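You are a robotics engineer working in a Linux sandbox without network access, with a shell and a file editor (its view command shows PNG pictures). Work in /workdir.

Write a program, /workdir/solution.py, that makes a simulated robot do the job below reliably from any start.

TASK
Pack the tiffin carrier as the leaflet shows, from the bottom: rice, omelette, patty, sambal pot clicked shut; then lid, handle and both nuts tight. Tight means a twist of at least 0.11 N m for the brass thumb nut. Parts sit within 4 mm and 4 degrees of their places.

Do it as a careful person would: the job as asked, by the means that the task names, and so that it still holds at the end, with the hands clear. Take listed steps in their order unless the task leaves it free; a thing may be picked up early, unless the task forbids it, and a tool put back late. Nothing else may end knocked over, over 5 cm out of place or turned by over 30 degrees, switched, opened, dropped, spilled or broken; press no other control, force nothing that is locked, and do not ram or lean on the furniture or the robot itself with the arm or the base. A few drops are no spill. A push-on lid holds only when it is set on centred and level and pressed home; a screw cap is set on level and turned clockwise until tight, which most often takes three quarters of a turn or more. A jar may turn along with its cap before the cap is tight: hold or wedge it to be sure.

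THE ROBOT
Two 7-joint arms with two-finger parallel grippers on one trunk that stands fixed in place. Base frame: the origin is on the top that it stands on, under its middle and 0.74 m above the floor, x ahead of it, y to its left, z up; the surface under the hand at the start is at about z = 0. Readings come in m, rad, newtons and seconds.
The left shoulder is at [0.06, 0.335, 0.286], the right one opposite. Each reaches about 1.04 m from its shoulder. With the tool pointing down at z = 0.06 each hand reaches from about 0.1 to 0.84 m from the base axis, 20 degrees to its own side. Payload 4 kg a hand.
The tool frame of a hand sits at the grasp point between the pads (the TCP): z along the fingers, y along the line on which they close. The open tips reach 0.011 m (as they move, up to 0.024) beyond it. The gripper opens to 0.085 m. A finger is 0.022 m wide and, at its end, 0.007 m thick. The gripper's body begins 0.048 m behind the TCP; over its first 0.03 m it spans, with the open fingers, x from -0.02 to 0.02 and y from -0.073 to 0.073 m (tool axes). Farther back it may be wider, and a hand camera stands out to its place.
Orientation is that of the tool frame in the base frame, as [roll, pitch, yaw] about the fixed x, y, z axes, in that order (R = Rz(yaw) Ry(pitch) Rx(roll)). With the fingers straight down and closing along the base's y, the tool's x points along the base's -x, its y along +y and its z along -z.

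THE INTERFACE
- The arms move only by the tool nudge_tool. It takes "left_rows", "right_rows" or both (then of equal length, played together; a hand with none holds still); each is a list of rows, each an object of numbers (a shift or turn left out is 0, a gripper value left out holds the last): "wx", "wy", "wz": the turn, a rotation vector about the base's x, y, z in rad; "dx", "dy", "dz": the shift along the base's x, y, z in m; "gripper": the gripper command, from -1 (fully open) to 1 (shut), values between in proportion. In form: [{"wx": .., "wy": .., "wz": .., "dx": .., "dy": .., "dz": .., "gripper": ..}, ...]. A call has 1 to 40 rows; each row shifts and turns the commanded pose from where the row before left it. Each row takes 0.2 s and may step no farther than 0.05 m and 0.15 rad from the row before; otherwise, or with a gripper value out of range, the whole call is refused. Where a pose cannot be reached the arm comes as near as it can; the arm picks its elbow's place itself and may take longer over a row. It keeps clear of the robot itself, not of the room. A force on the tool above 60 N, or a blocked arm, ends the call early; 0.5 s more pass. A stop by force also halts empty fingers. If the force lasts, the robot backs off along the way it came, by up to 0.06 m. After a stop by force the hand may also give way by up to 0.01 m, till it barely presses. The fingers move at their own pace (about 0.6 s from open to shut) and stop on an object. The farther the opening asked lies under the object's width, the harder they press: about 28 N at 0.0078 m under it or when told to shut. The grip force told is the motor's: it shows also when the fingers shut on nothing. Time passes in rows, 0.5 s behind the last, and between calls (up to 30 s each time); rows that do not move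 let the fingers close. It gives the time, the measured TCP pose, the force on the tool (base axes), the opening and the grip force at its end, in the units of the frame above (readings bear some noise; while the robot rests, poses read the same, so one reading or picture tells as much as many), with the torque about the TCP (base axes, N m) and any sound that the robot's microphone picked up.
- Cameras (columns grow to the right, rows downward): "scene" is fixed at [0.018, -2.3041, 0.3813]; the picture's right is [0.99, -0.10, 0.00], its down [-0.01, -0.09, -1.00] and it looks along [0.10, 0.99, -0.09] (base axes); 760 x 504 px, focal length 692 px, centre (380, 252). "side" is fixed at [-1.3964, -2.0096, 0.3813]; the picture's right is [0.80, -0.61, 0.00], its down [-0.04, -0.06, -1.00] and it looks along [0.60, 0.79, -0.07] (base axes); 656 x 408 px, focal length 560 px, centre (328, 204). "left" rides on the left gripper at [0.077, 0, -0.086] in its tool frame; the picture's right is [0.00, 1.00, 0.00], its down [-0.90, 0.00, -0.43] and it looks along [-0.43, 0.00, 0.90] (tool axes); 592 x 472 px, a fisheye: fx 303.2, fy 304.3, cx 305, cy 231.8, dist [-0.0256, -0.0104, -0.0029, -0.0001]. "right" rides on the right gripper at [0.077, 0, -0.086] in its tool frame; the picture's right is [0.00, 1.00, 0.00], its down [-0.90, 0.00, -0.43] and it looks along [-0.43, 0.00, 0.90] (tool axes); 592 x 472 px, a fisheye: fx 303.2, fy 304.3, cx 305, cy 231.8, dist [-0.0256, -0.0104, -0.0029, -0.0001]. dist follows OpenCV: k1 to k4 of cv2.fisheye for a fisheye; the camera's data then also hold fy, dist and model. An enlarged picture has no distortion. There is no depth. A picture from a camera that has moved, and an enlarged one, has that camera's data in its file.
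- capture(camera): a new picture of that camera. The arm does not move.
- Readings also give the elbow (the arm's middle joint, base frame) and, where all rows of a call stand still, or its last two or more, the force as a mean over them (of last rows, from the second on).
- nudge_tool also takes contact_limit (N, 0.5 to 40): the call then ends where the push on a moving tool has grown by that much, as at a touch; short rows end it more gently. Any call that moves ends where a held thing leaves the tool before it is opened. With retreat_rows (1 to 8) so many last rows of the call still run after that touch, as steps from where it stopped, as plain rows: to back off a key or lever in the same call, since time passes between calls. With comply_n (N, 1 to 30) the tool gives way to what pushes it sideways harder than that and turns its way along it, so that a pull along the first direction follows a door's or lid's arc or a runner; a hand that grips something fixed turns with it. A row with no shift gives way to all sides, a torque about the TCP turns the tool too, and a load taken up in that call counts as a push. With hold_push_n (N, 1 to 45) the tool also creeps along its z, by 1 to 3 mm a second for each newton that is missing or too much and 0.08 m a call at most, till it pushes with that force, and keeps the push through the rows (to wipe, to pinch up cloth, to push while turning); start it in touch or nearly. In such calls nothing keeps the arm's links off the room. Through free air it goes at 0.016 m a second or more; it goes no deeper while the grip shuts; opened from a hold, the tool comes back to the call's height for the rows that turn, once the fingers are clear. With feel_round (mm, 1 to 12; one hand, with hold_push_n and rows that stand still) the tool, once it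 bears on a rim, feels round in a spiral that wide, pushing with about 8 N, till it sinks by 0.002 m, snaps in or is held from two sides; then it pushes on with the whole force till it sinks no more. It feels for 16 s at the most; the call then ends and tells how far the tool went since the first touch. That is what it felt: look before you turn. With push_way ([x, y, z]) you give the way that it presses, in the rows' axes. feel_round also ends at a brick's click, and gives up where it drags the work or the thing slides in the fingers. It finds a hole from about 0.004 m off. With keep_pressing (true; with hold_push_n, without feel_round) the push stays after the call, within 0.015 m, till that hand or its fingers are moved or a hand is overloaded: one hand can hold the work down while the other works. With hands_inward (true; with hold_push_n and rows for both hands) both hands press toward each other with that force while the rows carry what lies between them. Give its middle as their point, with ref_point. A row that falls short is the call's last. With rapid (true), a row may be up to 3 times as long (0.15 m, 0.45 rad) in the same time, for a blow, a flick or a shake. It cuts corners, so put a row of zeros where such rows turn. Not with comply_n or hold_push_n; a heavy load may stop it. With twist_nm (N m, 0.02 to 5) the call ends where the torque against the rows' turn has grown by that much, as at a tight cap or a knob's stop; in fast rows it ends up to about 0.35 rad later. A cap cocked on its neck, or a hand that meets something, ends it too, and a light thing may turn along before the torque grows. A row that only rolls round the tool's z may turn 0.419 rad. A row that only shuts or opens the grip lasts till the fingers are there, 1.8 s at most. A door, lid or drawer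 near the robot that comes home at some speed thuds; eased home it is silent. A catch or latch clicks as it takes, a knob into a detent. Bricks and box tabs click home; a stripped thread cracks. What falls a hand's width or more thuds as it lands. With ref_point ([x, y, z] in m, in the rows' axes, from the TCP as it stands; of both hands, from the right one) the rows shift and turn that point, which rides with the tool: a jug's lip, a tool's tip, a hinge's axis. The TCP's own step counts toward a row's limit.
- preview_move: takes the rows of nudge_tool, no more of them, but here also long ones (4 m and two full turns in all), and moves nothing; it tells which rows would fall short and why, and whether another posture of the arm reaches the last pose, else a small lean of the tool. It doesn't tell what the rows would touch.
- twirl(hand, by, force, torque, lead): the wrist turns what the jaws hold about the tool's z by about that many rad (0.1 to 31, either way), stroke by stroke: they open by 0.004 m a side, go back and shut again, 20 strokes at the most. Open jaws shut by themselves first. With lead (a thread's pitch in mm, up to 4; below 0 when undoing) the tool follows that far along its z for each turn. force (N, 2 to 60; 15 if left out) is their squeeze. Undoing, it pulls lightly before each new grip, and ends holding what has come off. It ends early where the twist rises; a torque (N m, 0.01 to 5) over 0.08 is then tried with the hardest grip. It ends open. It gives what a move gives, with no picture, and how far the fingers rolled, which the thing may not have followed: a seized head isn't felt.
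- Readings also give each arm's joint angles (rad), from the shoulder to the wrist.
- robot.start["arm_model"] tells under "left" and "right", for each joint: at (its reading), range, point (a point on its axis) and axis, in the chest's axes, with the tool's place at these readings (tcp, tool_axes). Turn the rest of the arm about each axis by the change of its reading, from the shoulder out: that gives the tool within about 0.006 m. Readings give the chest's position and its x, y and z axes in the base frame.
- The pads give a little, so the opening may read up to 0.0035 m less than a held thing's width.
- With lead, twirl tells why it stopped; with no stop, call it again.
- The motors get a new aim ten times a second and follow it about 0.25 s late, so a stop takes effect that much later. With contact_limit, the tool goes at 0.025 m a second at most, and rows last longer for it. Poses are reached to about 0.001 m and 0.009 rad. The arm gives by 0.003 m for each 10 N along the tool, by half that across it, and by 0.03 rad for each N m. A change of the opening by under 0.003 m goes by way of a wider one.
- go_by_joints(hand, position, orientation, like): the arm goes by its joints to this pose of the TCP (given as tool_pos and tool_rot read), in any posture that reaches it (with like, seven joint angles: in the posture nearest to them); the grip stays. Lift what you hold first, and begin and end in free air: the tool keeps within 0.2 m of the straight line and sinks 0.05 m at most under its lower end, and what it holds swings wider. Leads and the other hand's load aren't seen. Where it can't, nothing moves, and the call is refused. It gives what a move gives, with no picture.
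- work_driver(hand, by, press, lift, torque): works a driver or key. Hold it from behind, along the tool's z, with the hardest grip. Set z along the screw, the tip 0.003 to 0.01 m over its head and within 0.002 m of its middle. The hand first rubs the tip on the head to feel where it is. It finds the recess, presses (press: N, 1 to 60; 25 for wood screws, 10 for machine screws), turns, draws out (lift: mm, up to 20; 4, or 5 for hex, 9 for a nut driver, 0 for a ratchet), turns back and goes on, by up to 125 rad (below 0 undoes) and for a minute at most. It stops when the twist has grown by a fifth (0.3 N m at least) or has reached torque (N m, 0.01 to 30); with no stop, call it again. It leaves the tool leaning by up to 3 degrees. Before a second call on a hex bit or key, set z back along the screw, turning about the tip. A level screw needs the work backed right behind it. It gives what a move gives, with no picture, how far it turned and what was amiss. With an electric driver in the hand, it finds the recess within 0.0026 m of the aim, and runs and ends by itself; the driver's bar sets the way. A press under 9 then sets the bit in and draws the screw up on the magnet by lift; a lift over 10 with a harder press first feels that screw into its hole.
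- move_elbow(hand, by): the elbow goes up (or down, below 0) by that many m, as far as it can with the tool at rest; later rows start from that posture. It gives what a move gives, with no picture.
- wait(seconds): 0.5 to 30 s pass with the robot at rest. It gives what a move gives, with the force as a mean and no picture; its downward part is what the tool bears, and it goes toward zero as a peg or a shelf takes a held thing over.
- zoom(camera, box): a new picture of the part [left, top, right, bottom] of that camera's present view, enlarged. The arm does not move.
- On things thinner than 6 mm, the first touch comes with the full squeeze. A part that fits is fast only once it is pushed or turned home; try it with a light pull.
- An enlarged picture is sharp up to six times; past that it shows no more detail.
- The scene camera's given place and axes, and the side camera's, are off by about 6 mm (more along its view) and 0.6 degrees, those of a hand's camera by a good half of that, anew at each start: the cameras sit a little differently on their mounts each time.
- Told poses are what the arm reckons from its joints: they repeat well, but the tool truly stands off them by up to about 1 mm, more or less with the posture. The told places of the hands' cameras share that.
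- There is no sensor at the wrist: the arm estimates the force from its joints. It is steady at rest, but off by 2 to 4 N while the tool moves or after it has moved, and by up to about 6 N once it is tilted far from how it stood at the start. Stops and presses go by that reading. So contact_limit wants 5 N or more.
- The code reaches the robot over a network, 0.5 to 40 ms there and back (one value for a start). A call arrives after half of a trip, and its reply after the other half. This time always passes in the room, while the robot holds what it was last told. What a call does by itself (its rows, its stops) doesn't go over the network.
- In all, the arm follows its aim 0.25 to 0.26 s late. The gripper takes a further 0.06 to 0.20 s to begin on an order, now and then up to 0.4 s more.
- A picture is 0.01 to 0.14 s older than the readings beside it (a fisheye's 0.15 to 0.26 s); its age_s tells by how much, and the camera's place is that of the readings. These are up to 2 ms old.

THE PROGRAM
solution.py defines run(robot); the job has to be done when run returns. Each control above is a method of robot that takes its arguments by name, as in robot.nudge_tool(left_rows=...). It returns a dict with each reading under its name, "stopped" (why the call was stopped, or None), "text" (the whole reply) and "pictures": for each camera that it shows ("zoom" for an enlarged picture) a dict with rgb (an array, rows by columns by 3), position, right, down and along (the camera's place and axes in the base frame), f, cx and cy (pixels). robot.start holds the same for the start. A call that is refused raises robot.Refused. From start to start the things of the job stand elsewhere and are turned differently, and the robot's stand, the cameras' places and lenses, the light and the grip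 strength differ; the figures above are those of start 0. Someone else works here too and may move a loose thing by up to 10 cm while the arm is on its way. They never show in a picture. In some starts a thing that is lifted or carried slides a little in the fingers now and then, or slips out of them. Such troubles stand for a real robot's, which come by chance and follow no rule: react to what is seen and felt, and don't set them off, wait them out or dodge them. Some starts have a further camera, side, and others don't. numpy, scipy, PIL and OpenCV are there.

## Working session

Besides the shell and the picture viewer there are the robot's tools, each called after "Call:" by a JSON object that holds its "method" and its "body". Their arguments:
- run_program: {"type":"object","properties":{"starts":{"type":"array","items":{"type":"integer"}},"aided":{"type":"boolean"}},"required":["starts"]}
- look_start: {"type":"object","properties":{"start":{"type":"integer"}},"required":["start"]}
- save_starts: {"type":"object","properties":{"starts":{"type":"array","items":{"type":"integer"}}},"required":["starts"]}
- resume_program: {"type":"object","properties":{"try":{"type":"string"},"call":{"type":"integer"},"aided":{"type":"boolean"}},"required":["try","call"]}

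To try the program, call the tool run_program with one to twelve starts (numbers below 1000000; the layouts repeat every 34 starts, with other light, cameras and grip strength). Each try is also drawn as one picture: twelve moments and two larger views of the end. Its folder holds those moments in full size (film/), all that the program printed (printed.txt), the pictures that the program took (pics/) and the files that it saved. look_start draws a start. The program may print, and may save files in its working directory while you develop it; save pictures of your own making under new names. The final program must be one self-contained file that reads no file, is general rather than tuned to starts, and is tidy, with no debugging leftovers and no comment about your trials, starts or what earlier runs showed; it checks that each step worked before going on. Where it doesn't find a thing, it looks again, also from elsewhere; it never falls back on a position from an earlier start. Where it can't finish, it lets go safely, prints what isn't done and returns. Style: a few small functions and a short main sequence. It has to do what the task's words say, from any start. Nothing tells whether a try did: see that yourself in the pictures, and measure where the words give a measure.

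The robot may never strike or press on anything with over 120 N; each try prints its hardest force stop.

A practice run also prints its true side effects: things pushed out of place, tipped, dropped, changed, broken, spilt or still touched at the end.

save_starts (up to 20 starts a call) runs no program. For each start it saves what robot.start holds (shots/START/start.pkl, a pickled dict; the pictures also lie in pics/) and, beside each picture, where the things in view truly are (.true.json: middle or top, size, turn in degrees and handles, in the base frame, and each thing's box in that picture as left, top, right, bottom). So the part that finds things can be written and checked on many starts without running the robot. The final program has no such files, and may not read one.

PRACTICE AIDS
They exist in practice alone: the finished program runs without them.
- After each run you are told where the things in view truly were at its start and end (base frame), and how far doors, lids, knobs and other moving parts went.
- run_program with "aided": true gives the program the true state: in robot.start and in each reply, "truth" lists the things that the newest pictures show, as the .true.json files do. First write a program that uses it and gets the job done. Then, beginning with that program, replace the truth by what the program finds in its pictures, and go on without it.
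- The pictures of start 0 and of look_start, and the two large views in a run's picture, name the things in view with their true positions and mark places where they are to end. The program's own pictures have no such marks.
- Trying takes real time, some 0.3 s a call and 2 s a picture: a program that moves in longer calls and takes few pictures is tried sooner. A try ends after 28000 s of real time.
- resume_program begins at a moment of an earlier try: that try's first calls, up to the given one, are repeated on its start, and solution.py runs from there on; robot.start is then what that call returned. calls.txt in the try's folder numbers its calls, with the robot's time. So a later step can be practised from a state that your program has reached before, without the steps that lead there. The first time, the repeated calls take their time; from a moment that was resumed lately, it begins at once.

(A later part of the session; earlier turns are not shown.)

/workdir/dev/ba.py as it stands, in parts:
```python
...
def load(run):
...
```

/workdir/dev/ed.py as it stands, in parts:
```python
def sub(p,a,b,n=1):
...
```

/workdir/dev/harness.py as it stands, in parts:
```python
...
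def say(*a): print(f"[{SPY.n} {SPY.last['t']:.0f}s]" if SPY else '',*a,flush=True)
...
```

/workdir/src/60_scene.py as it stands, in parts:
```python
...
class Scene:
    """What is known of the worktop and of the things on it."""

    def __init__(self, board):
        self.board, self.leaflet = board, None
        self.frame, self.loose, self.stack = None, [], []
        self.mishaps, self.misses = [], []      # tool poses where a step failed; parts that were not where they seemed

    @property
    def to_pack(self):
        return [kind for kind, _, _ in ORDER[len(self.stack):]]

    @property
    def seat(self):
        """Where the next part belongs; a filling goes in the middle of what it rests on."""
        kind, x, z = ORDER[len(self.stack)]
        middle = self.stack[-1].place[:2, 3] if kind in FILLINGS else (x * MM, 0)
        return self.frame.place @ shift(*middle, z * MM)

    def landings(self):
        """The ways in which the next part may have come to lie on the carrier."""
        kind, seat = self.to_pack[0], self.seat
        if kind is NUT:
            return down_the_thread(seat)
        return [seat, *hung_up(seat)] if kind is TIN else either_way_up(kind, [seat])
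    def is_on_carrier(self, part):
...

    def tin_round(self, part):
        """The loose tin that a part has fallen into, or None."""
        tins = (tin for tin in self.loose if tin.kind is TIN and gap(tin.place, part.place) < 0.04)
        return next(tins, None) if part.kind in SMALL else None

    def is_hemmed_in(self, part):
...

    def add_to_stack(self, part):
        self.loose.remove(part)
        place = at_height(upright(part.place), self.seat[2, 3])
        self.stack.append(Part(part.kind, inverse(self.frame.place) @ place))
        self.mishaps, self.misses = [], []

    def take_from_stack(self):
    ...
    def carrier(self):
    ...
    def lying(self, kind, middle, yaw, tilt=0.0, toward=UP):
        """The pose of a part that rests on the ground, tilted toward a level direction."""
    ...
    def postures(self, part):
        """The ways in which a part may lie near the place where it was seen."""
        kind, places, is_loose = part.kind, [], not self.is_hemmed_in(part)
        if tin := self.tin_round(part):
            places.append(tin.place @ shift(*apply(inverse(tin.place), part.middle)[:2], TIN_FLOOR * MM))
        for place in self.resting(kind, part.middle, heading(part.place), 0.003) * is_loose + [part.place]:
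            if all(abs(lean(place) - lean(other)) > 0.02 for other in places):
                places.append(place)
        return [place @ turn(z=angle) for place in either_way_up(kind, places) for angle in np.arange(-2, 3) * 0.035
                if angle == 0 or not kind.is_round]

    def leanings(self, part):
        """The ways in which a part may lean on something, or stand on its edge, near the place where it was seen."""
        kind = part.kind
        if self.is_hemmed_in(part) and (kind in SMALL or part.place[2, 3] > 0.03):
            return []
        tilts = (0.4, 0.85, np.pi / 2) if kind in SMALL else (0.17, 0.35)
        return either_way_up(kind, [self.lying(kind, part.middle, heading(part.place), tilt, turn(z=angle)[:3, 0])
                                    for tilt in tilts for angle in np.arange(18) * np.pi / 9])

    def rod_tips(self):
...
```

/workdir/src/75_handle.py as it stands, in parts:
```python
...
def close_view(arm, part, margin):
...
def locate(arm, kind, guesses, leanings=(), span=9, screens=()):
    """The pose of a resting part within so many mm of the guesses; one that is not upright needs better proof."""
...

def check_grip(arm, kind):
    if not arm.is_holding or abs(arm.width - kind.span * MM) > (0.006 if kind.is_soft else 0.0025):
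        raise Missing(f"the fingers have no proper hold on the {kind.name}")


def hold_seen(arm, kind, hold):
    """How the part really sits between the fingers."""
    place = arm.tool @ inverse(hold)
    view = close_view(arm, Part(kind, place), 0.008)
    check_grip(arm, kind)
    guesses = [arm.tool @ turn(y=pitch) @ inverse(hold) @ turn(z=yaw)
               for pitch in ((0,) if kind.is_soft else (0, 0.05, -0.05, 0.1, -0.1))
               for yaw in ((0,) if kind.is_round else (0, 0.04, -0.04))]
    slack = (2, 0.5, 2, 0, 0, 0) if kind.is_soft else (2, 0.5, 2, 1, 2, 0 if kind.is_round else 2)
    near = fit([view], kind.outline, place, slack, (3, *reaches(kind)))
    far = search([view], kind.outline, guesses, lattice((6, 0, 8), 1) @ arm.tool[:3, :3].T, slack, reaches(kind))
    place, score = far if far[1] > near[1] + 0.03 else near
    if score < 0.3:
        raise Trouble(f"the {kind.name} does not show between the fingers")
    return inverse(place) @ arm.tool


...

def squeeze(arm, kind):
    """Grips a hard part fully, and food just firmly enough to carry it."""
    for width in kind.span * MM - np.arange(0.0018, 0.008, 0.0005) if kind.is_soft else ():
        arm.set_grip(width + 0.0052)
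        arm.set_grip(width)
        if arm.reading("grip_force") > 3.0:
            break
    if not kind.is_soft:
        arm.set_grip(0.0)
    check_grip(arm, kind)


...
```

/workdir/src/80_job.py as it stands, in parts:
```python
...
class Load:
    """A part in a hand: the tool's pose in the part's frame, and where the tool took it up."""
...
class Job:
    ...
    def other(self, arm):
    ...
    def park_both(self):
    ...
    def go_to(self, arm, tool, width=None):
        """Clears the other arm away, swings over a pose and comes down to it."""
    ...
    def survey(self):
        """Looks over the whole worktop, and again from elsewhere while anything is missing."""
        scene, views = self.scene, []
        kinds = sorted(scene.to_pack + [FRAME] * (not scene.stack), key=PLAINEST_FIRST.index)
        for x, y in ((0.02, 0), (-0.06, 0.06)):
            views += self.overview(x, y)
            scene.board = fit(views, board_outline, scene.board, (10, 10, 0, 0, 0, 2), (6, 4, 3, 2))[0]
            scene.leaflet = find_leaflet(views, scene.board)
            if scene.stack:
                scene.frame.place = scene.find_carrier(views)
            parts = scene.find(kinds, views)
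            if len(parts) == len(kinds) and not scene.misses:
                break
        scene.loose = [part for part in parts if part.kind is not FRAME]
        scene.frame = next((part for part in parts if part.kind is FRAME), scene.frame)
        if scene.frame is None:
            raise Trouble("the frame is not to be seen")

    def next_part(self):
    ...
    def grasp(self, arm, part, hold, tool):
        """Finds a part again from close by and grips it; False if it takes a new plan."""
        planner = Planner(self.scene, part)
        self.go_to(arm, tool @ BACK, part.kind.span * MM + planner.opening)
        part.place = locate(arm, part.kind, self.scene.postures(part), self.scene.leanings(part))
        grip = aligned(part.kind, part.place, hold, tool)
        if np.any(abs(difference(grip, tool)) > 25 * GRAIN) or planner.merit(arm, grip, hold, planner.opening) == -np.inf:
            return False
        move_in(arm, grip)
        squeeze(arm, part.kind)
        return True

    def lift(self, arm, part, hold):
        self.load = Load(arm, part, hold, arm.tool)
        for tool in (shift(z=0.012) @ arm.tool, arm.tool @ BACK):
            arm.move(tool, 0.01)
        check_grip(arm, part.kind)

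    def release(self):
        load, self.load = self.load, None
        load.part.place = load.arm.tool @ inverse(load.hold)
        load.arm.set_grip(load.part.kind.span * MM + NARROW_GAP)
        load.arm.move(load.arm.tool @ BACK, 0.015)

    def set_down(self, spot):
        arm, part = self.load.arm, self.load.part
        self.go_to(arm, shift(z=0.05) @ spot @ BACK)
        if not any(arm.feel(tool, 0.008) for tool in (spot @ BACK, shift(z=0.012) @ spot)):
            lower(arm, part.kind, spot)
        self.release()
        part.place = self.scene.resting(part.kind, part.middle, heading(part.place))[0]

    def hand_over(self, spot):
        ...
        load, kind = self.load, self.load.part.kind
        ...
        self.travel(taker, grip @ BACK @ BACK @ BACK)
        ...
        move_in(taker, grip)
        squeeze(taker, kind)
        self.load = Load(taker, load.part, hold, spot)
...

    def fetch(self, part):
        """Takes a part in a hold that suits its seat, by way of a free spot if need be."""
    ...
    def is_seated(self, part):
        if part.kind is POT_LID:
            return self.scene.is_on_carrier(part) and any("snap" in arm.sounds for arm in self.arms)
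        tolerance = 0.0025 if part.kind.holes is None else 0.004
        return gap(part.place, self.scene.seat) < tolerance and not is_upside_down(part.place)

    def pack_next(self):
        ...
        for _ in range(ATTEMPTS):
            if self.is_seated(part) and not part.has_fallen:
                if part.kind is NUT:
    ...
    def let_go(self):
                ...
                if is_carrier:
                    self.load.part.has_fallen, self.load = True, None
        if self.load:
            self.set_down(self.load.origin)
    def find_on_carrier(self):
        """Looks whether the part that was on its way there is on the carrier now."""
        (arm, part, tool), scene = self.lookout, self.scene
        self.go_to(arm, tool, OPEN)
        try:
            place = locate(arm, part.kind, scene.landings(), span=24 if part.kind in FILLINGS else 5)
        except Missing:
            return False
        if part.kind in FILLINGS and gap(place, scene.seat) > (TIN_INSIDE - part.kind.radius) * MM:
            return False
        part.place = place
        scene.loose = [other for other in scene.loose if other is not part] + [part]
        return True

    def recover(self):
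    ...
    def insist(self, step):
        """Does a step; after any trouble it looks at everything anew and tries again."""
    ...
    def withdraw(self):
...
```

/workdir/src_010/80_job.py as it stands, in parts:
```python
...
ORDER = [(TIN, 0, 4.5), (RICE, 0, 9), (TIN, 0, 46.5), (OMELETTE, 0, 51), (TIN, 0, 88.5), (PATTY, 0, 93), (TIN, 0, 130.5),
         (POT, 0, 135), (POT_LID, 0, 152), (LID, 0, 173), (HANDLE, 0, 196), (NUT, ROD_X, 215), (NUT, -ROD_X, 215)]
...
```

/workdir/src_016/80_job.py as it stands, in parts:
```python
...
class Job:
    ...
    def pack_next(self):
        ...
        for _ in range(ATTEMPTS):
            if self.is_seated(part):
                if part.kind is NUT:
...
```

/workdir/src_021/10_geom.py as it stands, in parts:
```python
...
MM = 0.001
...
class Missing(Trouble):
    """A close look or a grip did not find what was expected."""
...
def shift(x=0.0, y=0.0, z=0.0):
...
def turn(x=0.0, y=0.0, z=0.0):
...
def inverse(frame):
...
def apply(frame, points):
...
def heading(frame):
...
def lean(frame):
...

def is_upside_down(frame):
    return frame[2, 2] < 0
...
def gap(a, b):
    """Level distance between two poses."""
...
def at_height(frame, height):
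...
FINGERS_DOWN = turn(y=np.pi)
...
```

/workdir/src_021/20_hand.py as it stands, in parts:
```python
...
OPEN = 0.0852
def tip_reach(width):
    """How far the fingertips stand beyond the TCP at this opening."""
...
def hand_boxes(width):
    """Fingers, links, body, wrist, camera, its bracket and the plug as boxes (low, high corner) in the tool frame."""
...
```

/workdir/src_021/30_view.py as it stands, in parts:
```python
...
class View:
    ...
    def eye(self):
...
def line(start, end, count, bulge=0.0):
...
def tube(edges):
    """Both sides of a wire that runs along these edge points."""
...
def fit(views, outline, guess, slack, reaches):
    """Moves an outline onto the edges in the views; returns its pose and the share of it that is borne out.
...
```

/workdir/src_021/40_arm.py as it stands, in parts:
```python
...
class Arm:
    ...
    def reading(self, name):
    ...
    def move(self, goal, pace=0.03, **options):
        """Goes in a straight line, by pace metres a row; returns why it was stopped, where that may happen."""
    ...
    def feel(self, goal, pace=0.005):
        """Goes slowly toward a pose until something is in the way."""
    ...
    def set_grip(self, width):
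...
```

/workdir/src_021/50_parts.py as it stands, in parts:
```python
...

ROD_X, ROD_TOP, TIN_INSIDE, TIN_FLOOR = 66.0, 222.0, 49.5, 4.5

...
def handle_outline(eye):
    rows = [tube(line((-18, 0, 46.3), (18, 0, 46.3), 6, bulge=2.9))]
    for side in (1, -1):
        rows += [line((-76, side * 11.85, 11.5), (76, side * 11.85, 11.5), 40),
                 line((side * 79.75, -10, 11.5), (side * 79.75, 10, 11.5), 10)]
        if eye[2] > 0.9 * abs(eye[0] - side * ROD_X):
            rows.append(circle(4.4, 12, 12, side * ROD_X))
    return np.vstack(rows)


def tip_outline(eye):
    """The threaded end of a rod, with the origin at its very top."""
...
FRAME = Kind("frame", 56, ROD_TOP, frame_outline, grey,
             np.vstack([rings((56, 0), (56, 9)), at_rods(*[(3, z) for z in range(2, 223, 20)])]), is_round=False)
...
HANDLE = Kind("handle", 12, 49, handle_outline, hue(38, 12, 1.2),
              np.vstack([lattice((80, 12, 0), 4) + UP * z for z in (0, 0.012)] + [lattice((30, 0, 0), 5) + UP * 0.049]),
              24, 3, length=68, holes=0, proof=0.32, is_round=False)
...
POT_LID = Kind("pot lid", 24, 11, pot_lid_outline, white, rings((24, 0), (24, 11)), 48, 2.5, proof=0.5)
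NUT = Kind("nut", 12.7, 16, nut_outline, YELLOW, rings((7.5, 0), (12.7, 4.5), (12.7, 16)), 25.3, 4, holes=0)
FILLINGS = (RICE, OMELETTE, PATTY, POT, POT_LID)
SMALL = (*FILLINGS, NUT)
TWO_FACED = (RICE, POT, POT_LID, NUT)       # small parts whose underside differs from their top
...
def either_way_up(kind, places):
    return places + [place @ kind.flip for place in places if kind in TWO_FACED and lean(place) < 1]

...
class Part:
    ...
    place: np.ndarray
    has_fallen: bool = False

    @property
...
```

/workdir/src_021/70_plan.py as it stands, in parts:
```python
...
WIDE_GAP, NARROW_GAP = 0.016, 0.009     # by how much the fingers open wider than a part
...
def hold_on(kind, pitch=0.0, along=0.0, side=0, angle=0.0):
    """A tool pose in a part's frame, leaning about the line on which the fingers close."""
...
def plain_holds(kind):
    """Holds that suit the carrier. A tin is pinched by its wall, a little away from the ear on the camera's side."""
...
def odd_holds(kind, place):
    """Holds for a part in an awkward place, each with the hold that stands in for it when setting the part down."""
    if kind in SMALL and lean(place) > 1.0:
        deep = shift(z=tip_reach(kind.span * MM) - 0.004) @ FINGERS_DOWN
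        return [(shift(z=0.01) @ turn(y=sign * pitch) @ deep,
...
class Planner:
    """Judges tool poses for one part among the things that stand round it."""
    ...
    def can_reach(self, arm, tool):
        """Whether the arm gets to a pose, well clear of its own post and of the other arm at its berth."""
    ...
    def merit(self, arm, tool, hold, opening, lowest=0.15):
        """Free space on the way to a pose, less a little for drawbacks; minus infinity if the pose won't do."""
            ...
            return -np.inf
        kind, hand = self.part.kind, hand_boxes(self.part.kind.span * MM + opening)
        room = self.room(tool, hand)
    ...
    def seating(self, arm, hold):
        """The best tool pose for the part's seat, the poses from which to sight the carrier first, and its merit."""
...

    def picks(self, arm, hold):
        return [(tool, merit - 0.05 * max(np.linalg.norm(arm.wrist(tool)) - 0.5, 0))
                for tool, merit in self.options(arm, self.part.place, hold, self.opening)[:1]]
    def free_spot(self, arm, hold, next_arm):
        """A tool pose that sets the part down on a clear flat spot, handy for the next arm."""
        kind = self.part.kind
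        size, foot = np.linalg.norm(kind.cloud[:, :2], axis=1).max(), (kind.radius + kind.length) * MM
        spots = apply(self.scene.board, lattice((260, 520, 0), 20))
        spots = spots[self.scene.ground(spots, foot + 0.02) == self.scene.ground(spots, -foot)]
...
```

View /workdir/dev/a.png

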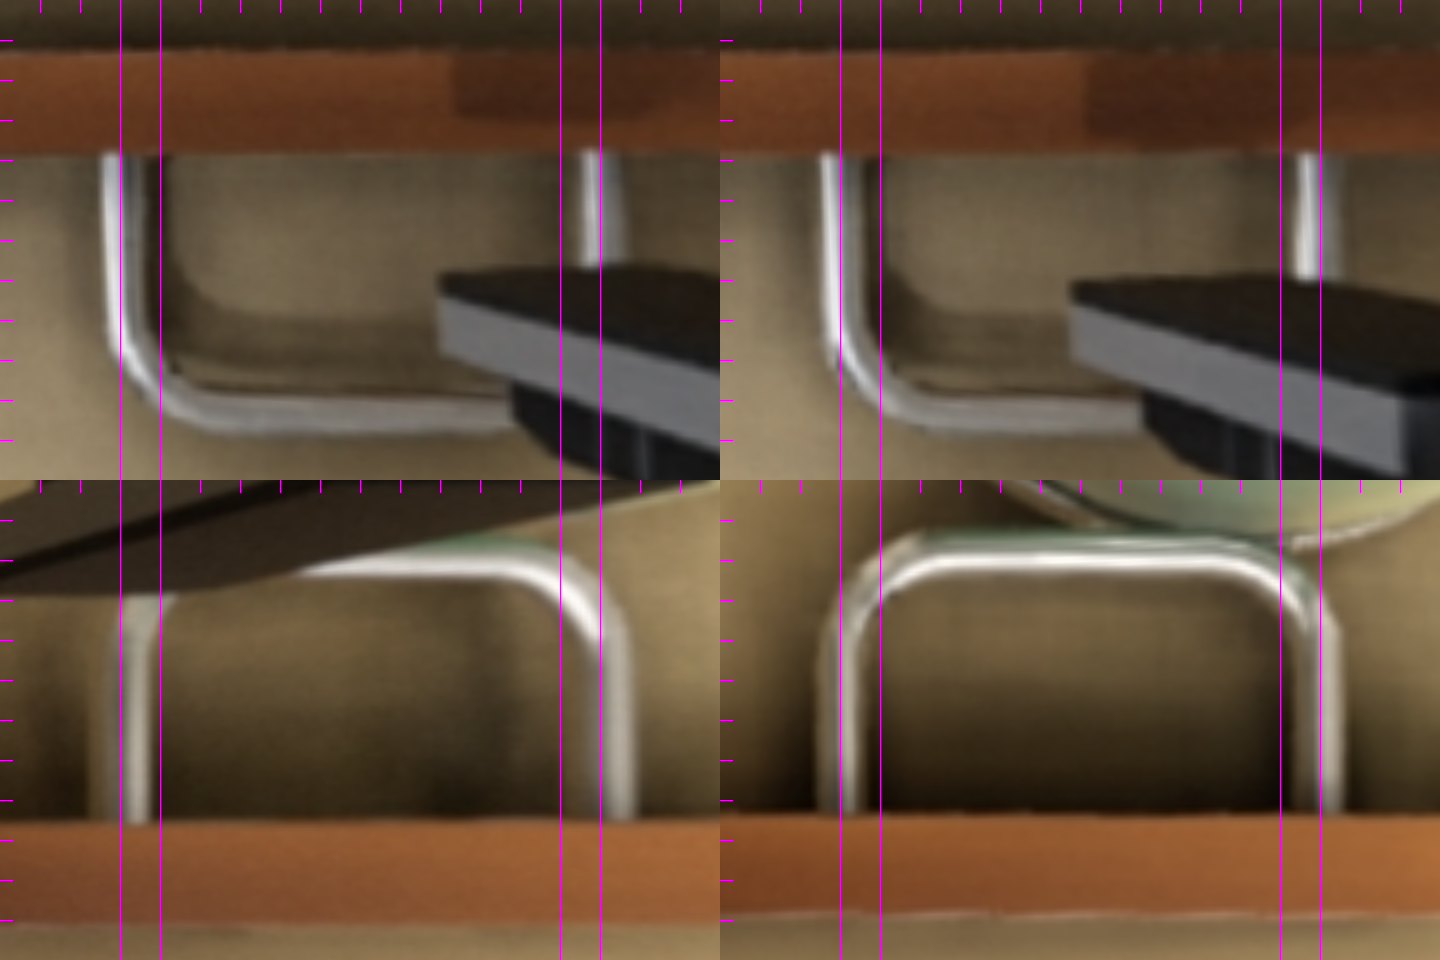

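```bash
cd /workdir; cat > /tmp/e2.py <<'E'
exec(open('dev/ed.py').read())
# (b) handle on its side
sub('50_parts.py','ROD_X, ROD_TOP, TIN_INSIDE, TIN_FLOOR = 66.0, 222.0, 49.5, 4.5','ROD_X, ROD_TOP, TIN_INSIDE, TIN_FLOOR, LOOP_SPAN = 66.0, 222.0, 49.5, 4.5, 65.5')
sub('50_parts.py','''    rows = [tube(line((-18, 0, 46.3), (18, 0, 46.3), 6, bulge=2.9))]
    for side in (1, -1):
        rows += [line((-76, side * 11.85, 11.5), (76, side * 11.85, 11.5), 40),
''','''    rows = [tube(line((-18, 0, 46.3), (18, 0, 46.3), 6, bulge=2.9))]
    for side in (1, -1):
        if abs(eye[1]) > 1.5 * eye[2]:
            y = np.copysign(11.85, eye[1])
            rows += [line((-76, y, 6 + side * 5.7), (76, y, 6 + side * 5.7), 20),
                     line((side * 79.75, y, 2), (side * 79.75, y, 10), 8),
                     tube(line((side * 30, 0, 18), (side * 30, 0, 36), 6, bulge=2.9))]
            continue
        rows += [line((-76, side * 11.85, 11.5), (76, side * 11.85, 11.5), 40),
''')
sub('50_parts.py','''    @property
    def size(self):
        return np.linalg.norm(self.cloud - self.middle, axis=1).max()
''','''    @property
    def size(self):
        return np.linalg.norm(self.cloud - self.middle, axis=1).max()

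    @property
    def span(self):
        """The width between the pads in m; a handle that lies on its side is taken by its loop."""
        return (LOOP_SPAN if self.kind is HANDLE and is_on_edge(self.place) else self.kind.span) * MM
''')
sub('10_geom.py','''def is_upside_down(frame):''','''def is_on_edge(frame):
    return lean(frame) > 1.0


def is_upside_down(frame):''')
sub('50_parts.py','if kind in TWO_FACED and lean(place) < 1]','if kind in TWO_FACED and not is_on_edge(place)]')
sub('60_scene.py','''        kind = part.kind
        if self.is_hemmed_in(part) and (kind in SMALL or part.place[2, 3] > 0.03):
            return []
        tilts = (0.4, 0.85, np.pi / 2) if kind in SMALL else (0.17, 0.35)
        return either_way_up(kind, [self.lying(kind, part.middle, heading(part.place), tilt, turn(z=angle)[:3, 0])
                                    for tilt in tilts for angle in np.arange(18) * np.pi / 9])
''','''        kind, yaw = part.kind, heading(part.place)
        if self.is_hemmed_in(part) and (kind in SMALL or part.place[2, 3] > 0.03):
            return []
        places = [self.lying(kind, part.middle, yaw, tilt, turn(z=angle)[:3, 0]) for angle in np.arange(18) * np.pi / 9
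                  for tilt in ((0.4, 0.85, np.pi / 2) if kind in SMALL else (0.17, 0.35))]
        if kind is HANDLE:
            places += [self.lying(kind, part.middle, yaw) @ shift(along, side * 0.006, 0.012) @ turn(x=side * np.pi / 2)
                       for side in (1, -1) for along in (-0.012, 0, 0.012)]
        return either_way_up(kind, places)
''')
sub('70_plan.py','''    if kind in SMALL and lean(place) > 1.0:
''','''    if kind is HANDLE and is_on_edge(place):
        by_loop = shift(0, -0.0025, 0.023) @ turn(x=-np.pi / 4) @ shift(z=tip_reach(LOOP_SPAN * MM))
        return [(by_loop @ turn(z=sign * np.pi / 2) @ FINGERS_DOWN,) * 2 for sign in (1, -1)]
    if kind in SMALL and is_on_edge(place):
''')
sub('70_plan.py','hand_boxes(self.part.kind.span * MM + opening)','hand_boxes(self.part.span + opening)')
sub('75_handle.py','''def check_grip(arm, kind):
    if not arm.is_holding or abs(arm.width - kind.span * MM) > (0.006 if kind.is_soft else 0.0025):
        raise Missing(f"the fingers have no proper hold on the {kind.name}")
''','''def check_grip(arm, part):
    if not arm.is_holding or abs(arm.width - part.span) > (0.006 if part.kind.is_soft else 0.0025):
        raise Missing(f"the fingers have no proper hold on the {part.kind.name}")
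''')
sub('75_handle.py','''    place = arm.tool @ inverse(hold)
    view = close_view(arm, Part(kind, place), 0.008)
    check_grip(arm, kind)
''','''    part = Part(kind, arm.tool @ inverse(hold))
    view = close_view(arm, part, 0.008)
    check_grip(arm, part)
''')
sub('75_handle.py','near = fit([view], kind.outline, place, slack','near = fit([view], kind.outline, part.place, slack')
sub('75_handle.py','''def squeeze(arm, kind):
    """Grips a hard part fully, and food just firmly enough to carry it."""
    for width in kind.span * MM - np.arange(0.0018, 0.008, 0.0005) if kind.is_soft else ():
        arm.set_grip(width + 0.0052)
        arm.set_grip(width)
        if arm.reading("grip_force") > 3.0:
            break
    if not kind.is_soft:
        arm.set_grip(0.0)
    check_grip(arm, kind)
''','''def squeeze(arm, part):
    """Grips a hard part fully, and food just firmly enough to carry it."""
    if part.kind.is_soft:
        for width in part.span - np.arange(0.0018, 0.008, 0.0005):
            arm.set_grip(width + 0.0052)
            arm.set_grip(width)
            if arm.reading("grip_force") > 3.0:
                break
    else:
        arm.set_grip(0.0)
    check_grip(arm, part)
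''')
sub('80_job.py','part.kind.span * MM + planner.opening','part.span + planner.opening')
sub('80_job.py','squeeze(arm, part.kind)','squeeze(arm, part)')
sub('80_job.py','check_grip(arm, part.kind)','check_grip(arm, part)')
sub('80_job.py','squeeze(taker, kind)','squeeze(taker, load.part)')
sub('80_job.py','''        load.part.place = load.arm.tool @ inverse(load.hold)
        load.arm.set_grip(load.part.kind.span * MM + NARROW_GAP)
''','''        opening, load.part.place = load.part.span + NARROW_GAP, load.arm.tool @ inverse(load.hold)
        load.arm.set_grip(opening)
''')
# (d) fillings inside a loose tin
sub('80_job.py','''        scene.loose = [part for part in parts if part.kind is not FRAME]
        scene.frame = next((part for part in parts if part.kind is FRAME), scene.frame)
        if scene.frame is None:
''','''        scene.note(parts)
        if scene.frame is None:
''')
sub('60_scene.py','''    def add_to_stack(self, part):
''','''    def note(self, parts):
        """Takes over the parts found on the worktop; one that is within a tin lies on its floor."""
        self.frame = next((part for part in parts if part.kind is FRAME), self.frame)
        self.loose = [part for part in parts if part.kind is not FRAME]
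        for part in self.loose:
            if tin := self.tin_round(part):
                part.place = tin.place @ shift(*apply(inverse(tin.place), part.middle)[:2], TIN_FLOOR * MM)

    def add_to_stack(self, part):
''')
sub('60_scene.py','''        if tin := self.tin_round(part):
            places.append(tin.place @ shift(*apply(inverse(tin.place), part.middle)[:2], TIN_FLOOR * MM))
        for place in self.resting''','''        for place in self.resting''')
# (a) look on the carrier
sub('70_plan.py','''    def picks(self, arm, hold):
''','''    def placers(self, arms):
        """The arms and holds that bring the part to its seat, each with its merit."""
        return [(arm, hold, found[2]) for arm in arms for hold in plain_holds(self.part.kind)
                if (found := self.seating(arm, hold))]

    def picks(self, arm, hold):
''')
sub('70_plan.py','''        kind = self.part.kind
        placers = [(arm, hold, found[2]) for arm in arms for hold in plain_holds(kind) if (found := self.seating(arm, hold))]
''','''        kind, placers = self.part.kind, self.placers(arms)
''')
E
python /tmp/e2.py; grep -n "lookout" src/*.py dev/harness.py dev/fake.py
```

```text
src/80_job.py:24:        self.lookout = None     # the arm, part and pose of a trip to the carrier that is not yet finished
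src/80_job.py:186:        tin, self.lookout = self.scene.take_from_stack(), None
src/80_job.py:202:        self.lookout = load.arm, load.part, at_height(tool, sights[0][2, 3])
src/80_job.py:227:        arm, hold = self.lookout[0], hold_on(NUT)
src/80_job.py:252:                self.lookout = None
src/80_job.py:258:                if self.lookout and part.kind in FILLINGS[:-1] and self.scene.is_on_carrier(part):
src/80_job.py:280:        (arm, part, tool), scene = self.lookout, self.scene
src/80_job.py:297:        if was_misled or not (self.lookout and self.find_on_carrier()):
```

```bash
cd /workdir; cat > /tmp/e3.py <<'E'
exec(open('dev/ed.py').read())
sub('50_parts.py','''    has_fallen: bool = False
''','')
sub('80_job.py','''        self.lookout = None     # the arm, part and pose of a trip to the carrier that is not yet finished
''','''        self.is_placed = False      # whether a hand has set the next part on its seat
''')
sub('80_job.py','''        self.load = Load(arm, part, hold, arm.tool)
        for tool in''','''        self.load, self.is_placed = Load(arm, part, hold, arm.tool), False
        for tool in''')
sub('80_job.py','tin, self.lookout = self.scene.take_from_stack(), None','tin = self.scene.take_from_stack()')
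sub('80_job.py','''        self.lookout = load.arm, load.part, at_height(tool, sights[0][2, 3])
''','')
sub('80_job.py','''        self.release()
        load.part.place = locate(arm, kind, [at_height''','''        self.is_placed = True
        self.release()
        load.part.place = locate(arm, kind, [at_height''')
sub('80_job.py','arm, hold = self.lookout[0], hold_on(NUT)','arm, hold = min(self.arms, key=lambda arm: gap(arm.tool, nut.place)), hold_on(NUT)')
sub('80_job.py','''            if self.is_seated(part) and not part.has_fallen:''','''            if self.is_placed and self.is_seated(part):''')
sub('80_job.py','''                self.lookout = None
                return
            part.has_fallen = False
''','''                self.is_placed = False
                return
''')
sub('80_job.py','if self.lookout and part.kind in FILLINGS[:-1] and self.scene.is_on_carrier(part):','if part.kind in FILLINGS[:-1] and self.scene.is_in_top_tin(part):')
sub('80_job.py','''                    self.load.part.has_fallen, self.load = True, None
''','''                    self.scene.loose.remove(self.load.part)
                    self.load = None
''')
sub('80_job.py','''        """Looks whether the part that was on its way there is on the carrier now."""
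        (arm, part, tool), scene = self.lookout, self.scene
        self.go_to(arm, tool, OPEN)
        try:
            place = locate(arm, part.kind, scene.landings(), span=24 if part.kind in FILLINGS else 5)
        except Missing:
            return False
        if part.kind in FILLINGS and gap(place, scene.seat) > (TIN_INSIDE - part.kind.radius) * MM:
            return False
        part.place = place
        scene.loose = [other for other in scene.loose if other is not part] + [part]
        return True
''','''        """Looks whether the next part has come to lie on the carrier."""
        scene, kind = self.scene, self.scene.to_pack[0]
        scene.loose = [other for other in scene.loose if not (other.kind is kind and scene.is_on_carrier(other))]
        part = Part(kind, scene.seat)
        planner = Planner(scene, part)
        if not (placers := planner.placers(self.arms)):
            return False
        arm, hold, _ = min(placers, key=lambda placer: gap(placer[0].tool, part.place))
        tool, sights, _ = planner.seating(arm, hold)
        self.go_to(arm, at_height(tool, sights[0][2, 3]), OPEN)
        try:
            part.place = locate(arm, kind, scene.landings(), span=24 if kind in FILLINGS else 5)
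        except Missing:
            return False
        scene.loose.append(part)
        return kind not in FILLINGS or scene.is_in_top_tin(part)
''')
sub('80_job.py','not (self.lookout and self.find_on_carrier())','not (self.scene.frame and self.find_on_carrier())')
sub('60_scene.py','''    def tin_round(self, part):
''','''    def is_in_top_tin(self, filling):
        return gap(filling.place, self.seat) < (TIN_INSIDE - filling.kind.radius) * MM

    def tin_round(self, part):
''')
E
python /tmp/e3.py; sed -i 's/lambda r,arm,kind:say(.  squeeze/lambda r,arm,part:say('"'"'  squeeze/' dev/harness.py; grep -n squeeze dev/harness.py; cat dev/fake.py; (OMP_NUM_THREADS=1 timeout 500 python dev/t_lean.py 022 | grep -E "handle|time")
```

```text
58:hook(None,'squeeze',after=lambda r,arm,part:say('  squeeze w %.1f g %.1f'%(arm.width*1e3,arm.reading('grip_force'))))
"""kinematic fake robot with perfect perception: smoke test of the control flow"""
import sys,pickle; sys.path.insert(0,'dev')
exec(open('dev/geo2.py').read())
N={'enamel tin':TIN,'enamel lid':LID,'spring onion omelette':OMELETTE,'brass thumb nut':NUT,'potato patty':PATTY,'sambal pot':POT,'rice mound':RICE,'sambal pot lid':POT_LID,'tiffin frame':FRAME,'carrying handle':HANDLE}
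class Fake:
    Refused=RuntimeError
    def __init__(s,n):
        s.start=pickle.load(open(f'shots/{n}/start.pkl','rb')); s.r={k:v for k,v in s.start.items() if k!='pictures'}; s.r['stopped']=None; s.calls=0; s.span=0
    def tool(s,h): return pose(s.r[h+'_tool_pos'],Rotation.from_euler('xyz',s.r[h+'_tool_rot']).as_matrix())
    def put(s,h,T): s.r[h+'_tool_pos']=T[:3,3].tolist(); s.r[h+'_tool_rot']=Rotation.from_matrix(T[:3,:3]).as_euler('xyz').tolist()
    def out(s,**k): s.calls+=1; return dict(s.r,**k)
    def nudge_tool(s,left_rows=None,right_rows=None,**k):
        h='left' if left_rows else 'right'; T=s.tool(h); rows=left_rows or right_rows; assert len(rows)<=40
        for r in rows:
            d=np.array([r.get(a,0) for a in('dx','dy','dz','wx','wy','wz')]); assert np.linalg.norm(d[:3])<=.05 and np.linalg.norm(d[3:])<=.15,d
            T=pose(T[:3,3]+d[:3],(turn(*d[3:])@T)[:3,:3])
            if 'gripper' in r: w=(1-r['gripper'])/2*OPEN; s.r[h+'_width']=max(w,s.span); s.r[h+'_grip_force']=min(28,max(0,(s.span-w)*2000))
        s.put(h,T); return s.out(**({'heard':'snap'} if 'hold_push_n' in k else {}))
    def go_by_joints(s,hand,position,orientation,like): s.r[hand+'_tool_pos']=position; s.r[hand+'_tool_rot']=orientation; s.r[hand+'_joint angles']=like; return s.out()
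    def wait(s,seconds): return s.out()
    def twirl(s,hand,**k): s.put(hand,shift(z=-.006)@s.tool(hand)); return s.out(stopped='the twist at the wrist rose to the torque asked for',text='tight')
    def capture(s,camera): return {'pictures':{camera:s.start['pictures'][camera]}}
    def zoom(s,camera,box): return {'pictures':{'zoom':s.start['pictures'][camera]}}
for n in map(int,sys.argv[1:]):
    rb=Fake(n); T,B=truth_of(n)
    Arm.calibrate=lambda s:None; find_board=lambda v:B
    def find(s,kinds,views):
        return [Part(N[t['name']],s.resting(N[t['name']],np.array(t['centre']),np.radians(t['yaw']))[0]) for t in T if t['name'] in N]
    Scene.find=find; fit=lambda v,o,g,*a:(g,1); search=lambda v,o,g,*a,**k:(g[2 if len(g) in (5,10,15,20) else 0],1 if g[0][2,2]>.93 else .2)
    find_leaflet=lambda v,b:[pose((*t['centre'][:2],0))@turn(z=np.radians(t['yaw']+90)) for t in T if 'leaflet' in t['name']][0]
    _sq=globals().setdefault('_sq0',squeeze)
    def squeeze(arm,kind): rb.span=kind.span*MM; _sq(arm,kind); rb.span=0
    _lo=globals().setdefault('_lo0',lower)
    def lower(arm,kind,goal): _lo(arm,kind,goal); arm.move(goal); return 0
    Scene.find_carrier=lambda s,v:s.frame.place
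    import time; t0=time.time(); run(rb); print(n,rb.calls,round(time.time()-t0))
022_start10 825 handle [0.53, 0.53] [0.1, 9.2] 0.1 0 [0.8, 0.4, 0.5] 4.2
022_start10 863 handle [0.54, 0.5] [0.3, 9.3] 0.3 0 [0.1, 0.3, 0.5] 4.0
022_start10 898 handle [0.22, 0.47] [0.5, 89.7] 89.7 90 [0.7, 0.4, 1.5] 3.4
022_start10 940 handle [0.27, 0.52] [0.5, 89.8] 89.8 90 [-0.8, 0.4, -0.1] 2.9
022_start10 980 handle [0.22, 0.48] [0.5, 89.9] 89.9 90 [2.2, 4.1, 0.8] 2.8
022_start10 1022 handle [0.26, 0.54] [0.4, 85.8] 85.8 90 [-1.3, -2.3, -0.8] 2.6
022_start12 864 handle [0.53, 0.49] [0.3, 7.9] 0.3 0 [-0.6, -0.5, 0.4] 3.0
022_start12 889 handle [0.4, 0.45] [0.7, 9.6] 0.7 0 [-0.6, -0.4, 0.5] 3.5
022_start18 738 handle [0.48, 0.48] [1.1, 7.9] 1.1 0 [-0.2, 2.3, 0.8] 3.7
022_start18 773 handle [0.43, 0.69] [1.1, 89.9] 89.9 90 [0.1, 3.2, 1.7] 2.4
022_start18 820 handle [0.41, 0.67] [0.2, 89.3] 89.3 90 [0.2, 1.5, 1.4] 2.2
022_start18 870 handle [0.37, 0.64] [0.8, 86.9] 86.9 90 [-0.4, -0.0, -1.3] 2.7
022_start18 915 handle [0.38, 0.79] [0.3, 89.6] 89.6 90 [0.8, 5.7, 1.2] 1.9
022_start18 961 handle [0.26, 0.34] [0.1, 19.8] None 90 None 1.6
022_start26 1021 handle [0.54, 0.53] [0.5, 9.9] 0.5 0 [0.0, 0.6, 0.4] 4.3
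022_start26 1055 handle [0.38, 0.38] [1.2, 7.9] 1.2 0 [-0.4, 2.0, 0.7] 4.4
022_start5 994 handle [0.34, 0.42] [1.2, 9.8] 1.2 0 [9.6, 0.6, 0.5] 0.8
022_start7 983 handle [0.51, 0.45] [0.3, 9.0] 0.3 0 [-0.7, 0.7, 0.4] 2.9
022_start7 1018 handle [0.47, 0.49] [0.6, 19.5] 0.6 0 [-0.7, -0.8, 0.4] 2.6
time 4.140909090909091
```

```bash
cd /workdir; cat > /tmp/e4.py <<'E'
exec(open('dev/ed.py').read())
sub('80_job.py','''        if part.kind is POT_LID:
            return self.scene.is_on_carrier(part) and any("snap" in arm.sounds for arm in self.arms)
        tolerance = 0.0025 if part.kind.holes is None else 0.004
        return gap(part.place, self.scene.seat) < tolerance and not is_upside_down(part.place)
''','''        tolerance = 0.006 if part.kind is POT_LID else 0.0025 if part.kind.holes is None else 0.004
        return self.is_placed and gap(part.place, self.scene.seat) < tolerance and not is_upside_down(part.place)
''')
sub('80_job.py','if self.is_placed and self.is_seated(part):','if self.is_seated(part):')
E
grep -h "locate pot lid" runs/0{13,16,21,22}*/out.txt | awk '{for(i=1;i<=NF;i++) if($i=="tilt"){t=$(i+1);break}; print $5,t,$NF,$0}' | grep -E " 1[56][0-9]\.[0-9]+ ?\]" | cut -c1-12 | sort -k3 -n | tail -8; sed -i 's/def squeeze(arm,kind): rb.span=kind.span\*MM; _sq(arm,kind)/def squeeze(arm,part): rb.span=part.span; _sq(arm,part)/' dev/fake.py; cat dev/ex15.py | head -50
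```

```text
lid 0.5 0.7 
lid 0.5 0.7 
lid 0.0 0.8 
lid 0.4 0.8 
lid 0.5 0.8 
lid 0.1 0.9 
lid 0.3 1.0 
lid 0.2 1.2 
DROPPED=set(); RNG=None; JOB=None
def _drop(arm,kind,goal):
    job=JOB; stage=len(job.scene.stack)
    if stage in DROPPED or gap(goal,job.scene.frame.place)>.08: return
    DROPPED.add(stage)
    if RNG.random()>{TIN:.35,NUT:.5}.get(kind,.8): return
    if kind.is_soft:
        a=RNG.uniform(0,7); r=RNG.choice([0,.017]); arm.move(at_height(arm.tool,.28),.01); arm.move(shift(r*np.cos(a),r*np.sin(a))@arm.tool)
    arm.set_grip(arm.width+.012)
    say('DROP',kind.name,'u 1',arm.tool[:3,3]*1e3)
    raise Trouble('dropped on purpose')
hook(None,'lower',before=_drop)
hook(Job,'unpack',before=lambda s,f:say('UNPACK'))
def main(robot):
    global RNG,JOB
    RNG=np.random.default_rng(int(abs(robot.start['left_tool_pos'][0])*1e6+robot.start['pictures']['left']['rgb'].sum())%2**31)
    _run(robot)
def _j(r,s,*a):
    global JOB; JOB=s
hook(Job,'calibrate',after=_j)
```

```bash
cd /workdir; cat > /tmp/e4.py <<'E'
exec(open('dev/ed.py').read())
sub('80_job.py','''        if part.kind is POT_LID:
            return self.scene.is_on_carrier(part) and any("snap" in arm.sounds for arm in self.arms)
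''','''        if part.kind is POT_LID:
            return self.scene.is_on_carrier(part)
''')
E
python /tmp/e4.py; timeout 280 python dev/fake.py 0 7 2>&1 | tail -12 | cut -c1-200
cat > dev/ex17.py <<'E'

# lays the handle on its side (or drops it), then lets the program take it up again
def main(robot):
    rng=np.random.default_rng(int(abs(robot.start['left_tool_pos'][0])*1e6))
    job=Job(robot); job.insist(job.calibrate); job.insist(job.survey); sc=job.scene
    real=Scene.to_pack; Scene.to_pack=property(lambda s:[HANDLE]+[k for k,_,_ in ORDER if k is not HANDLE])
    Scene.seat=property(lambda s:s.frame.place@shift(z=.196)); Job.find_on_carrier=lambda s:False
    def take(): job.fetch(job.next_part()); say('GOT IT')
    job.insist(take)
    for trial in range(3):
        load=job.load; arm=load.arm; pl=Planner(sc,load.part)
        for _ in range(200):
            load.part.place=shift(*apply(sc.board,(rng.uniform(-.15,.1),rng.uniform(-.45,.45),0))[:2]); spot=pl.free_spot(arm,load.hold,arm)
            if spot is not None: break
        job.go_to(arm,at_height(spot,.14)); tool=arm.tool; s=rng.choice([1,-1])
        for sign in(s,-s):
            tilted=tool@turn(x=sign*1.15)
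            if pl.can_reach(arm,tilted): break
        arm.move(tilted); arm.feel(at_height(tilted,.075),.01); arm.set_grip(.06); load.part.place=arm.tool@inverse(load.hold); job.load=None
        say('DROP handle'); arm.move(at_height(tool,.2)); job.park_both(); job.survey()
        try: job.insist(take)
        except Trouble: print('Not done: handle'); break
    job.withdraw()
E
dev/build.sh dev/ex17.py
```

```text
0 473 19
Trouble: the nut has seized above the handle
Trouble: the nut has seized above the handle
Trouble: the nut has seized above the handle
Trouble: the nut has seized above the handle
Trouble: the nut has seized above the handle
Trouble: the nut has seized above the handle
Trouble: the nut has seized above the handle
Trouble: the nut has seized above the handle
Giving up: too many attempts
Not done: nut, nut
7 489 16
1774 solution.py
```

Call:
{"method": "run_program", "body": {"starts": [10,3,26], "aided": true}}

```text
start 10: the program ran to its end; ended at 67 s after 33 calls; force stops 0; side effects: tf handle is still touched; picture: runs/023_start10/film.png
truly, at the start (base frame, m): tiffin frame middle [0.313, -0.075, 0.119], turned -179.0 degrees; enamel tin middle [0.169, 0.135, 0.03], turned 169.0 degrees; enamel tin middle [0.413, 0.112, 0.031], turned -90.0 degrees; enamel tin middle [0.258, -0.255, 0.031], turned 91.0 degrees; enamel tin middle [0.413, -0.288, 0.031], turned -90.0 degrees; rice mound middle [0.149, 0.262, 0.016], turned -114.0 degrees; spring onion omelette middle [0.247, 0.345, 0.017], turned 36.0 degrees; potato patty middle [0.18, -0.466, 0.019], turned 23.0 degrees; sambal pot middle [0.123, -0.206, 0.012], turned -67.0 degrees; enamel lid middle [0.481, 0.337, 0.02], turned 119.0 degrees;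 carrying handle middle [0.463, -0.114, 0.032], turned -72.0 degrees; sambal pot lid middle [0.331, -0.543, 0.012], turned -123.0 degrees; brass thumb nut middle [0.282, -0.384, 0.016], turned 9.0 degrees; brass thumb nut middle [0.485, -0.512, 0.016], turned 139.0 degrees; tiffin leaflet middle [0.623, -0.081, 0.133], turned -92.0 degrees; beige prep board middle [0.338, -0.088, 0.004], turned -90.0 degrees
truly, at the end (base frame, m): tiffin frame middle [0.313, -0.075, 0.119], turned -179.0 degrees; enamel tin middle [0.169, 0.135, 0.03], turned 169.0 degrees; enamel tin middle [0.413, 0.112, 0.031], turned -90.0 degrees; enamel tin middle [0.258, -0.255, 0.031], turned 91.0 degrees; enamel tin middle [0.413, -0.288, 0.031], turned -90.0 degrees; rice mound middle [0.149, 0.262, 0.016], turned -114.0 degrees; spring onion omelette middle [0.247, 0.345, 0.017], turned 36.0 degrees; potato patty middle [0.18, -0.466, 0.019], turned 23.0 degrees; sambal pot middle [0.123, -0.206, 0.012], turned -67.0 degrees; enamel lid middle [0.481, 0.337, 0.02], turned 119.0 degrees; carrying handle middle [0.463, -0.113, 0.084], turned -72.0 degrees; sambal pot lid middle [0.331, -0.543, 0.012], turned -123.0 degrees; brass thumb nut middle [0.282, -0.384, 0.016], turned 9.0 degrees; brass thumb nut middle [0.485, -0.512, 0.016], turned 139.0 degrees; beige prep board middle [0.338, -0.088, 0.004], turned -90.0 degrees; tiffin leaflet middle [0.623, -0.081, 0.133], turned -92.0 degrees
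Traceback (most recent call last):
  File "solution.py", line 96, in at_height
    return shift(z=height - frame[2, 3]) @ frame
                            ~~~~~^^^^^^
TypeError: 'NoneType' object is not subscriptable
real 128 s, robot 67 s, calls 33, cpu 27, seated 0 []

start 3: the program ran to its end; ended at 206 s after 89 calls; force stops 0; side effects: tf handle is still touched; tf frame is still touched; picture: runs/023_start3/film.png
truly, at the start (base frame, m): tiffin frame middle [0.323, 0.112, 0.119], turned -90.0 degrees; enamel tin middle [0.288, 0.311, 0.031], turned -5.0 degrees; enamel tin middle [0.437, 0.288, 0.031], turned 89.0 degrees; enamel tin middle [0.164, -0.059, 0.029], turned 85.0 degrees; enamel tin middle [0.388, -0.072, 0.031], turned 35.0 degrees; rice mound middle [0.165, 0.106, 0.021], turned -79.0 degrees; spring onion omelette middle [0.295, 0.495, 0.017], turned 11.0 degrees; potato patty middle [0.397, -0.387, 0.011], turned -174.0 degrees; sambal pot middle [0.492, -0.329, 0.02], turned -31.0 degrees; enamel lid middle [0.491, 0.476, 0.02], turned 117.0 degrees; carrying handle middle [0.453, 0.112, 0.032], turned -90.0 degrees; sambal pot lid middle [0.191, -0.315, 0.014], turned 123.0 degrees; brass thumb nut middle [0.192, -0.394, 0.008], turned -70.0 degrees; brass thumb nut middle [0.394, -0.307, 0.016], turned -5.0 degrees; beige prep board middle [0.338, 0.112, 0.004], turned -90.0 degrees; tiffin leaflet middle [0.628, 0.099, 0.133], turned -91.0 degrees
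truly, at the end (base frame, m): tiffin frame middle [0.323, 0.111, 0.119], turned -90.0 degrees; enamel tin middle [0.288, 0.311, 0.031], turned -5.0 degrees; enamel tin middle [0.437, 0.288, 0.031], turned 89.0 degrees; enamel tin middle [0.164, -0.059, 0.029], turned 85.0 degrees; enamel tin middle [0.388, -0.072, 0.031], turned 35.0 degrees; rice mound middle [0.165, 0.106, 0.021], turned -79.0 degrees; spring onion omelette middle [0.295, 0.495, 0.017], turned 11.0 degrees; potato patty middle [0.397, -0.387, 0.011], turned -174.0 degrees; sambal pot middle [0.492, -0.329, 0.02], turned -31.0 degrees; enamel lid middle [0.491, 0.476, 0.02], turned 117.0 degrees; carrying handle middle [0.296, -0.234, 0.15], turned 0.0 degrees; sambal pot lid middle [0.191, -0.315, 0.014], turned 123.0 degrees; brass thumb nut middle [0.192, -0.394, 0.008], turned -70.0 degrees; brass thumb nut middle [0.394, -0.307, 0.016], turned -5.0 degrees; white prep board middle [0.293, -0.217, -0.116], turned -90.0 degrees; beige prep board middle [0.338, 0.112, 0.004], turned -90.0 degrees
Traceback (most recent call last):
  File "solution.py", line 417, in act
    raise Trouble(self.readings["stopped"])
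<run_path>.Trouble: stopped in row 1 (left hand): the arm was blocked (forearm on something outside); the commanded pose is now the measured one
real 328 s, robot 206 s, calls 89, cpu 43, seated 0 []

start 26: the program ran to its end; ended at 74 s after 38 calls; force stops 0; side effects: tf handle is still touched; picture: runs/023_start26/film.png
truly, at the start (base frame, m): tiffin frame middle [0.271, -0.002, 0.119], turned -85.0 degrees; enamel tin middle [0.218, 0.212, 0.031], turned -21.0 degrees; enamel tin middle [0.409, 0.227, 0.031], turned -89.0 degrees; enamel tin middle [0.199, -0.211, 0.031], turned -28.0 degrees; enamel tin middle [0.415, -0.173, 0.031], turned -89.0 degrees; rice mound middle [0.319, 0.369, 0.024], turned 91.0 degrees; spring onion omelette middle [0.254, 0.457, 0.017], turned 86.0 degrees; potato patty middle [0.448, -0.502, 0.011], turned -79.0 degrees; sambal pot middle [0.501, -0.305, 0.02], turned -97.0 degrees; enamel lid middle [0.506, 0.443, 0.018], turned -24.0 degrees; carrying handle middle [0.452, 0.028, 0.032], turned -89.0 degrees; sambal pot lid middle [0.293, -0.343, 0.014], turned -59.0 degrees; brass thumb nut middle [0.499, -0.395, 0.016], turned -167.0 degrees; brass thumb nut middle [0.188, -0.41, 0.016], turned -24.0 degrees; tiffin leaflet middle [0.628, 0.029, 0.133], turned -88.0 degrees; beige prep board middle [0.337, 0.026, 0.004], turned -89.0 degrees
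truly, at the end (base frame, m): tiffin frame middle [0.271, -0.002, 0.119], turned -85.0 degrees; enamel tin middle [0.218, 0.212, 0.031], turned -21.0 degrees; enamel tin middle [0.409, 0.227, 0.031], turned -89.0 degrees; enamel tin middle [0.199, -0.211, 0.031], turned -28.0 degrees; enamel tin middle [0.415, -0.173, 0.031], turned -89.0 degrees; rice mound middle [0.319, 0.369, 0.024], turned 91.0 degrees; spring onion omelette middle [0.254, 0.457, 0.017], turned 86.0 degrees; potato patty middle [0.448, -0.502, 0.011], turned -79.0 degrees; sambal pot middle [0.501, -0.305, 0.02], turned -97.0 degrees; enamel lid middle [0.506, 0.443, 0.018], turned -24.0 degrees; carrying handle middle [0.452, 0.028, 0.083], turned -89.0 degrees; sambal pot lid middle [0.293, -0.343, 0.014], turned -59.0 degrees; brass thumb nut middle [0.499, -0.395, 0.016], turned -167.0 degrees; brass thumb nut middle [0.188, -0.41, 0.016], turned -24.0 degrees; beige prep board middle [0.337, 0.026, 0.004], turned -89.0 degrees; tiffin leaflet middle [0.628, 0.029, 0.133], turned -88.0 degrees
Traceback (most recent call last):
  File "solution.py", line 96, in at_height
    return shift(z=height - frame[2, 3]) @ frame
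                            ~~~~~^^^^^^
TypeError: 'NoneType' object is not subscriptable
real 132 s, robot 74 s, calls 38, cpu 25, seated 0 []
```

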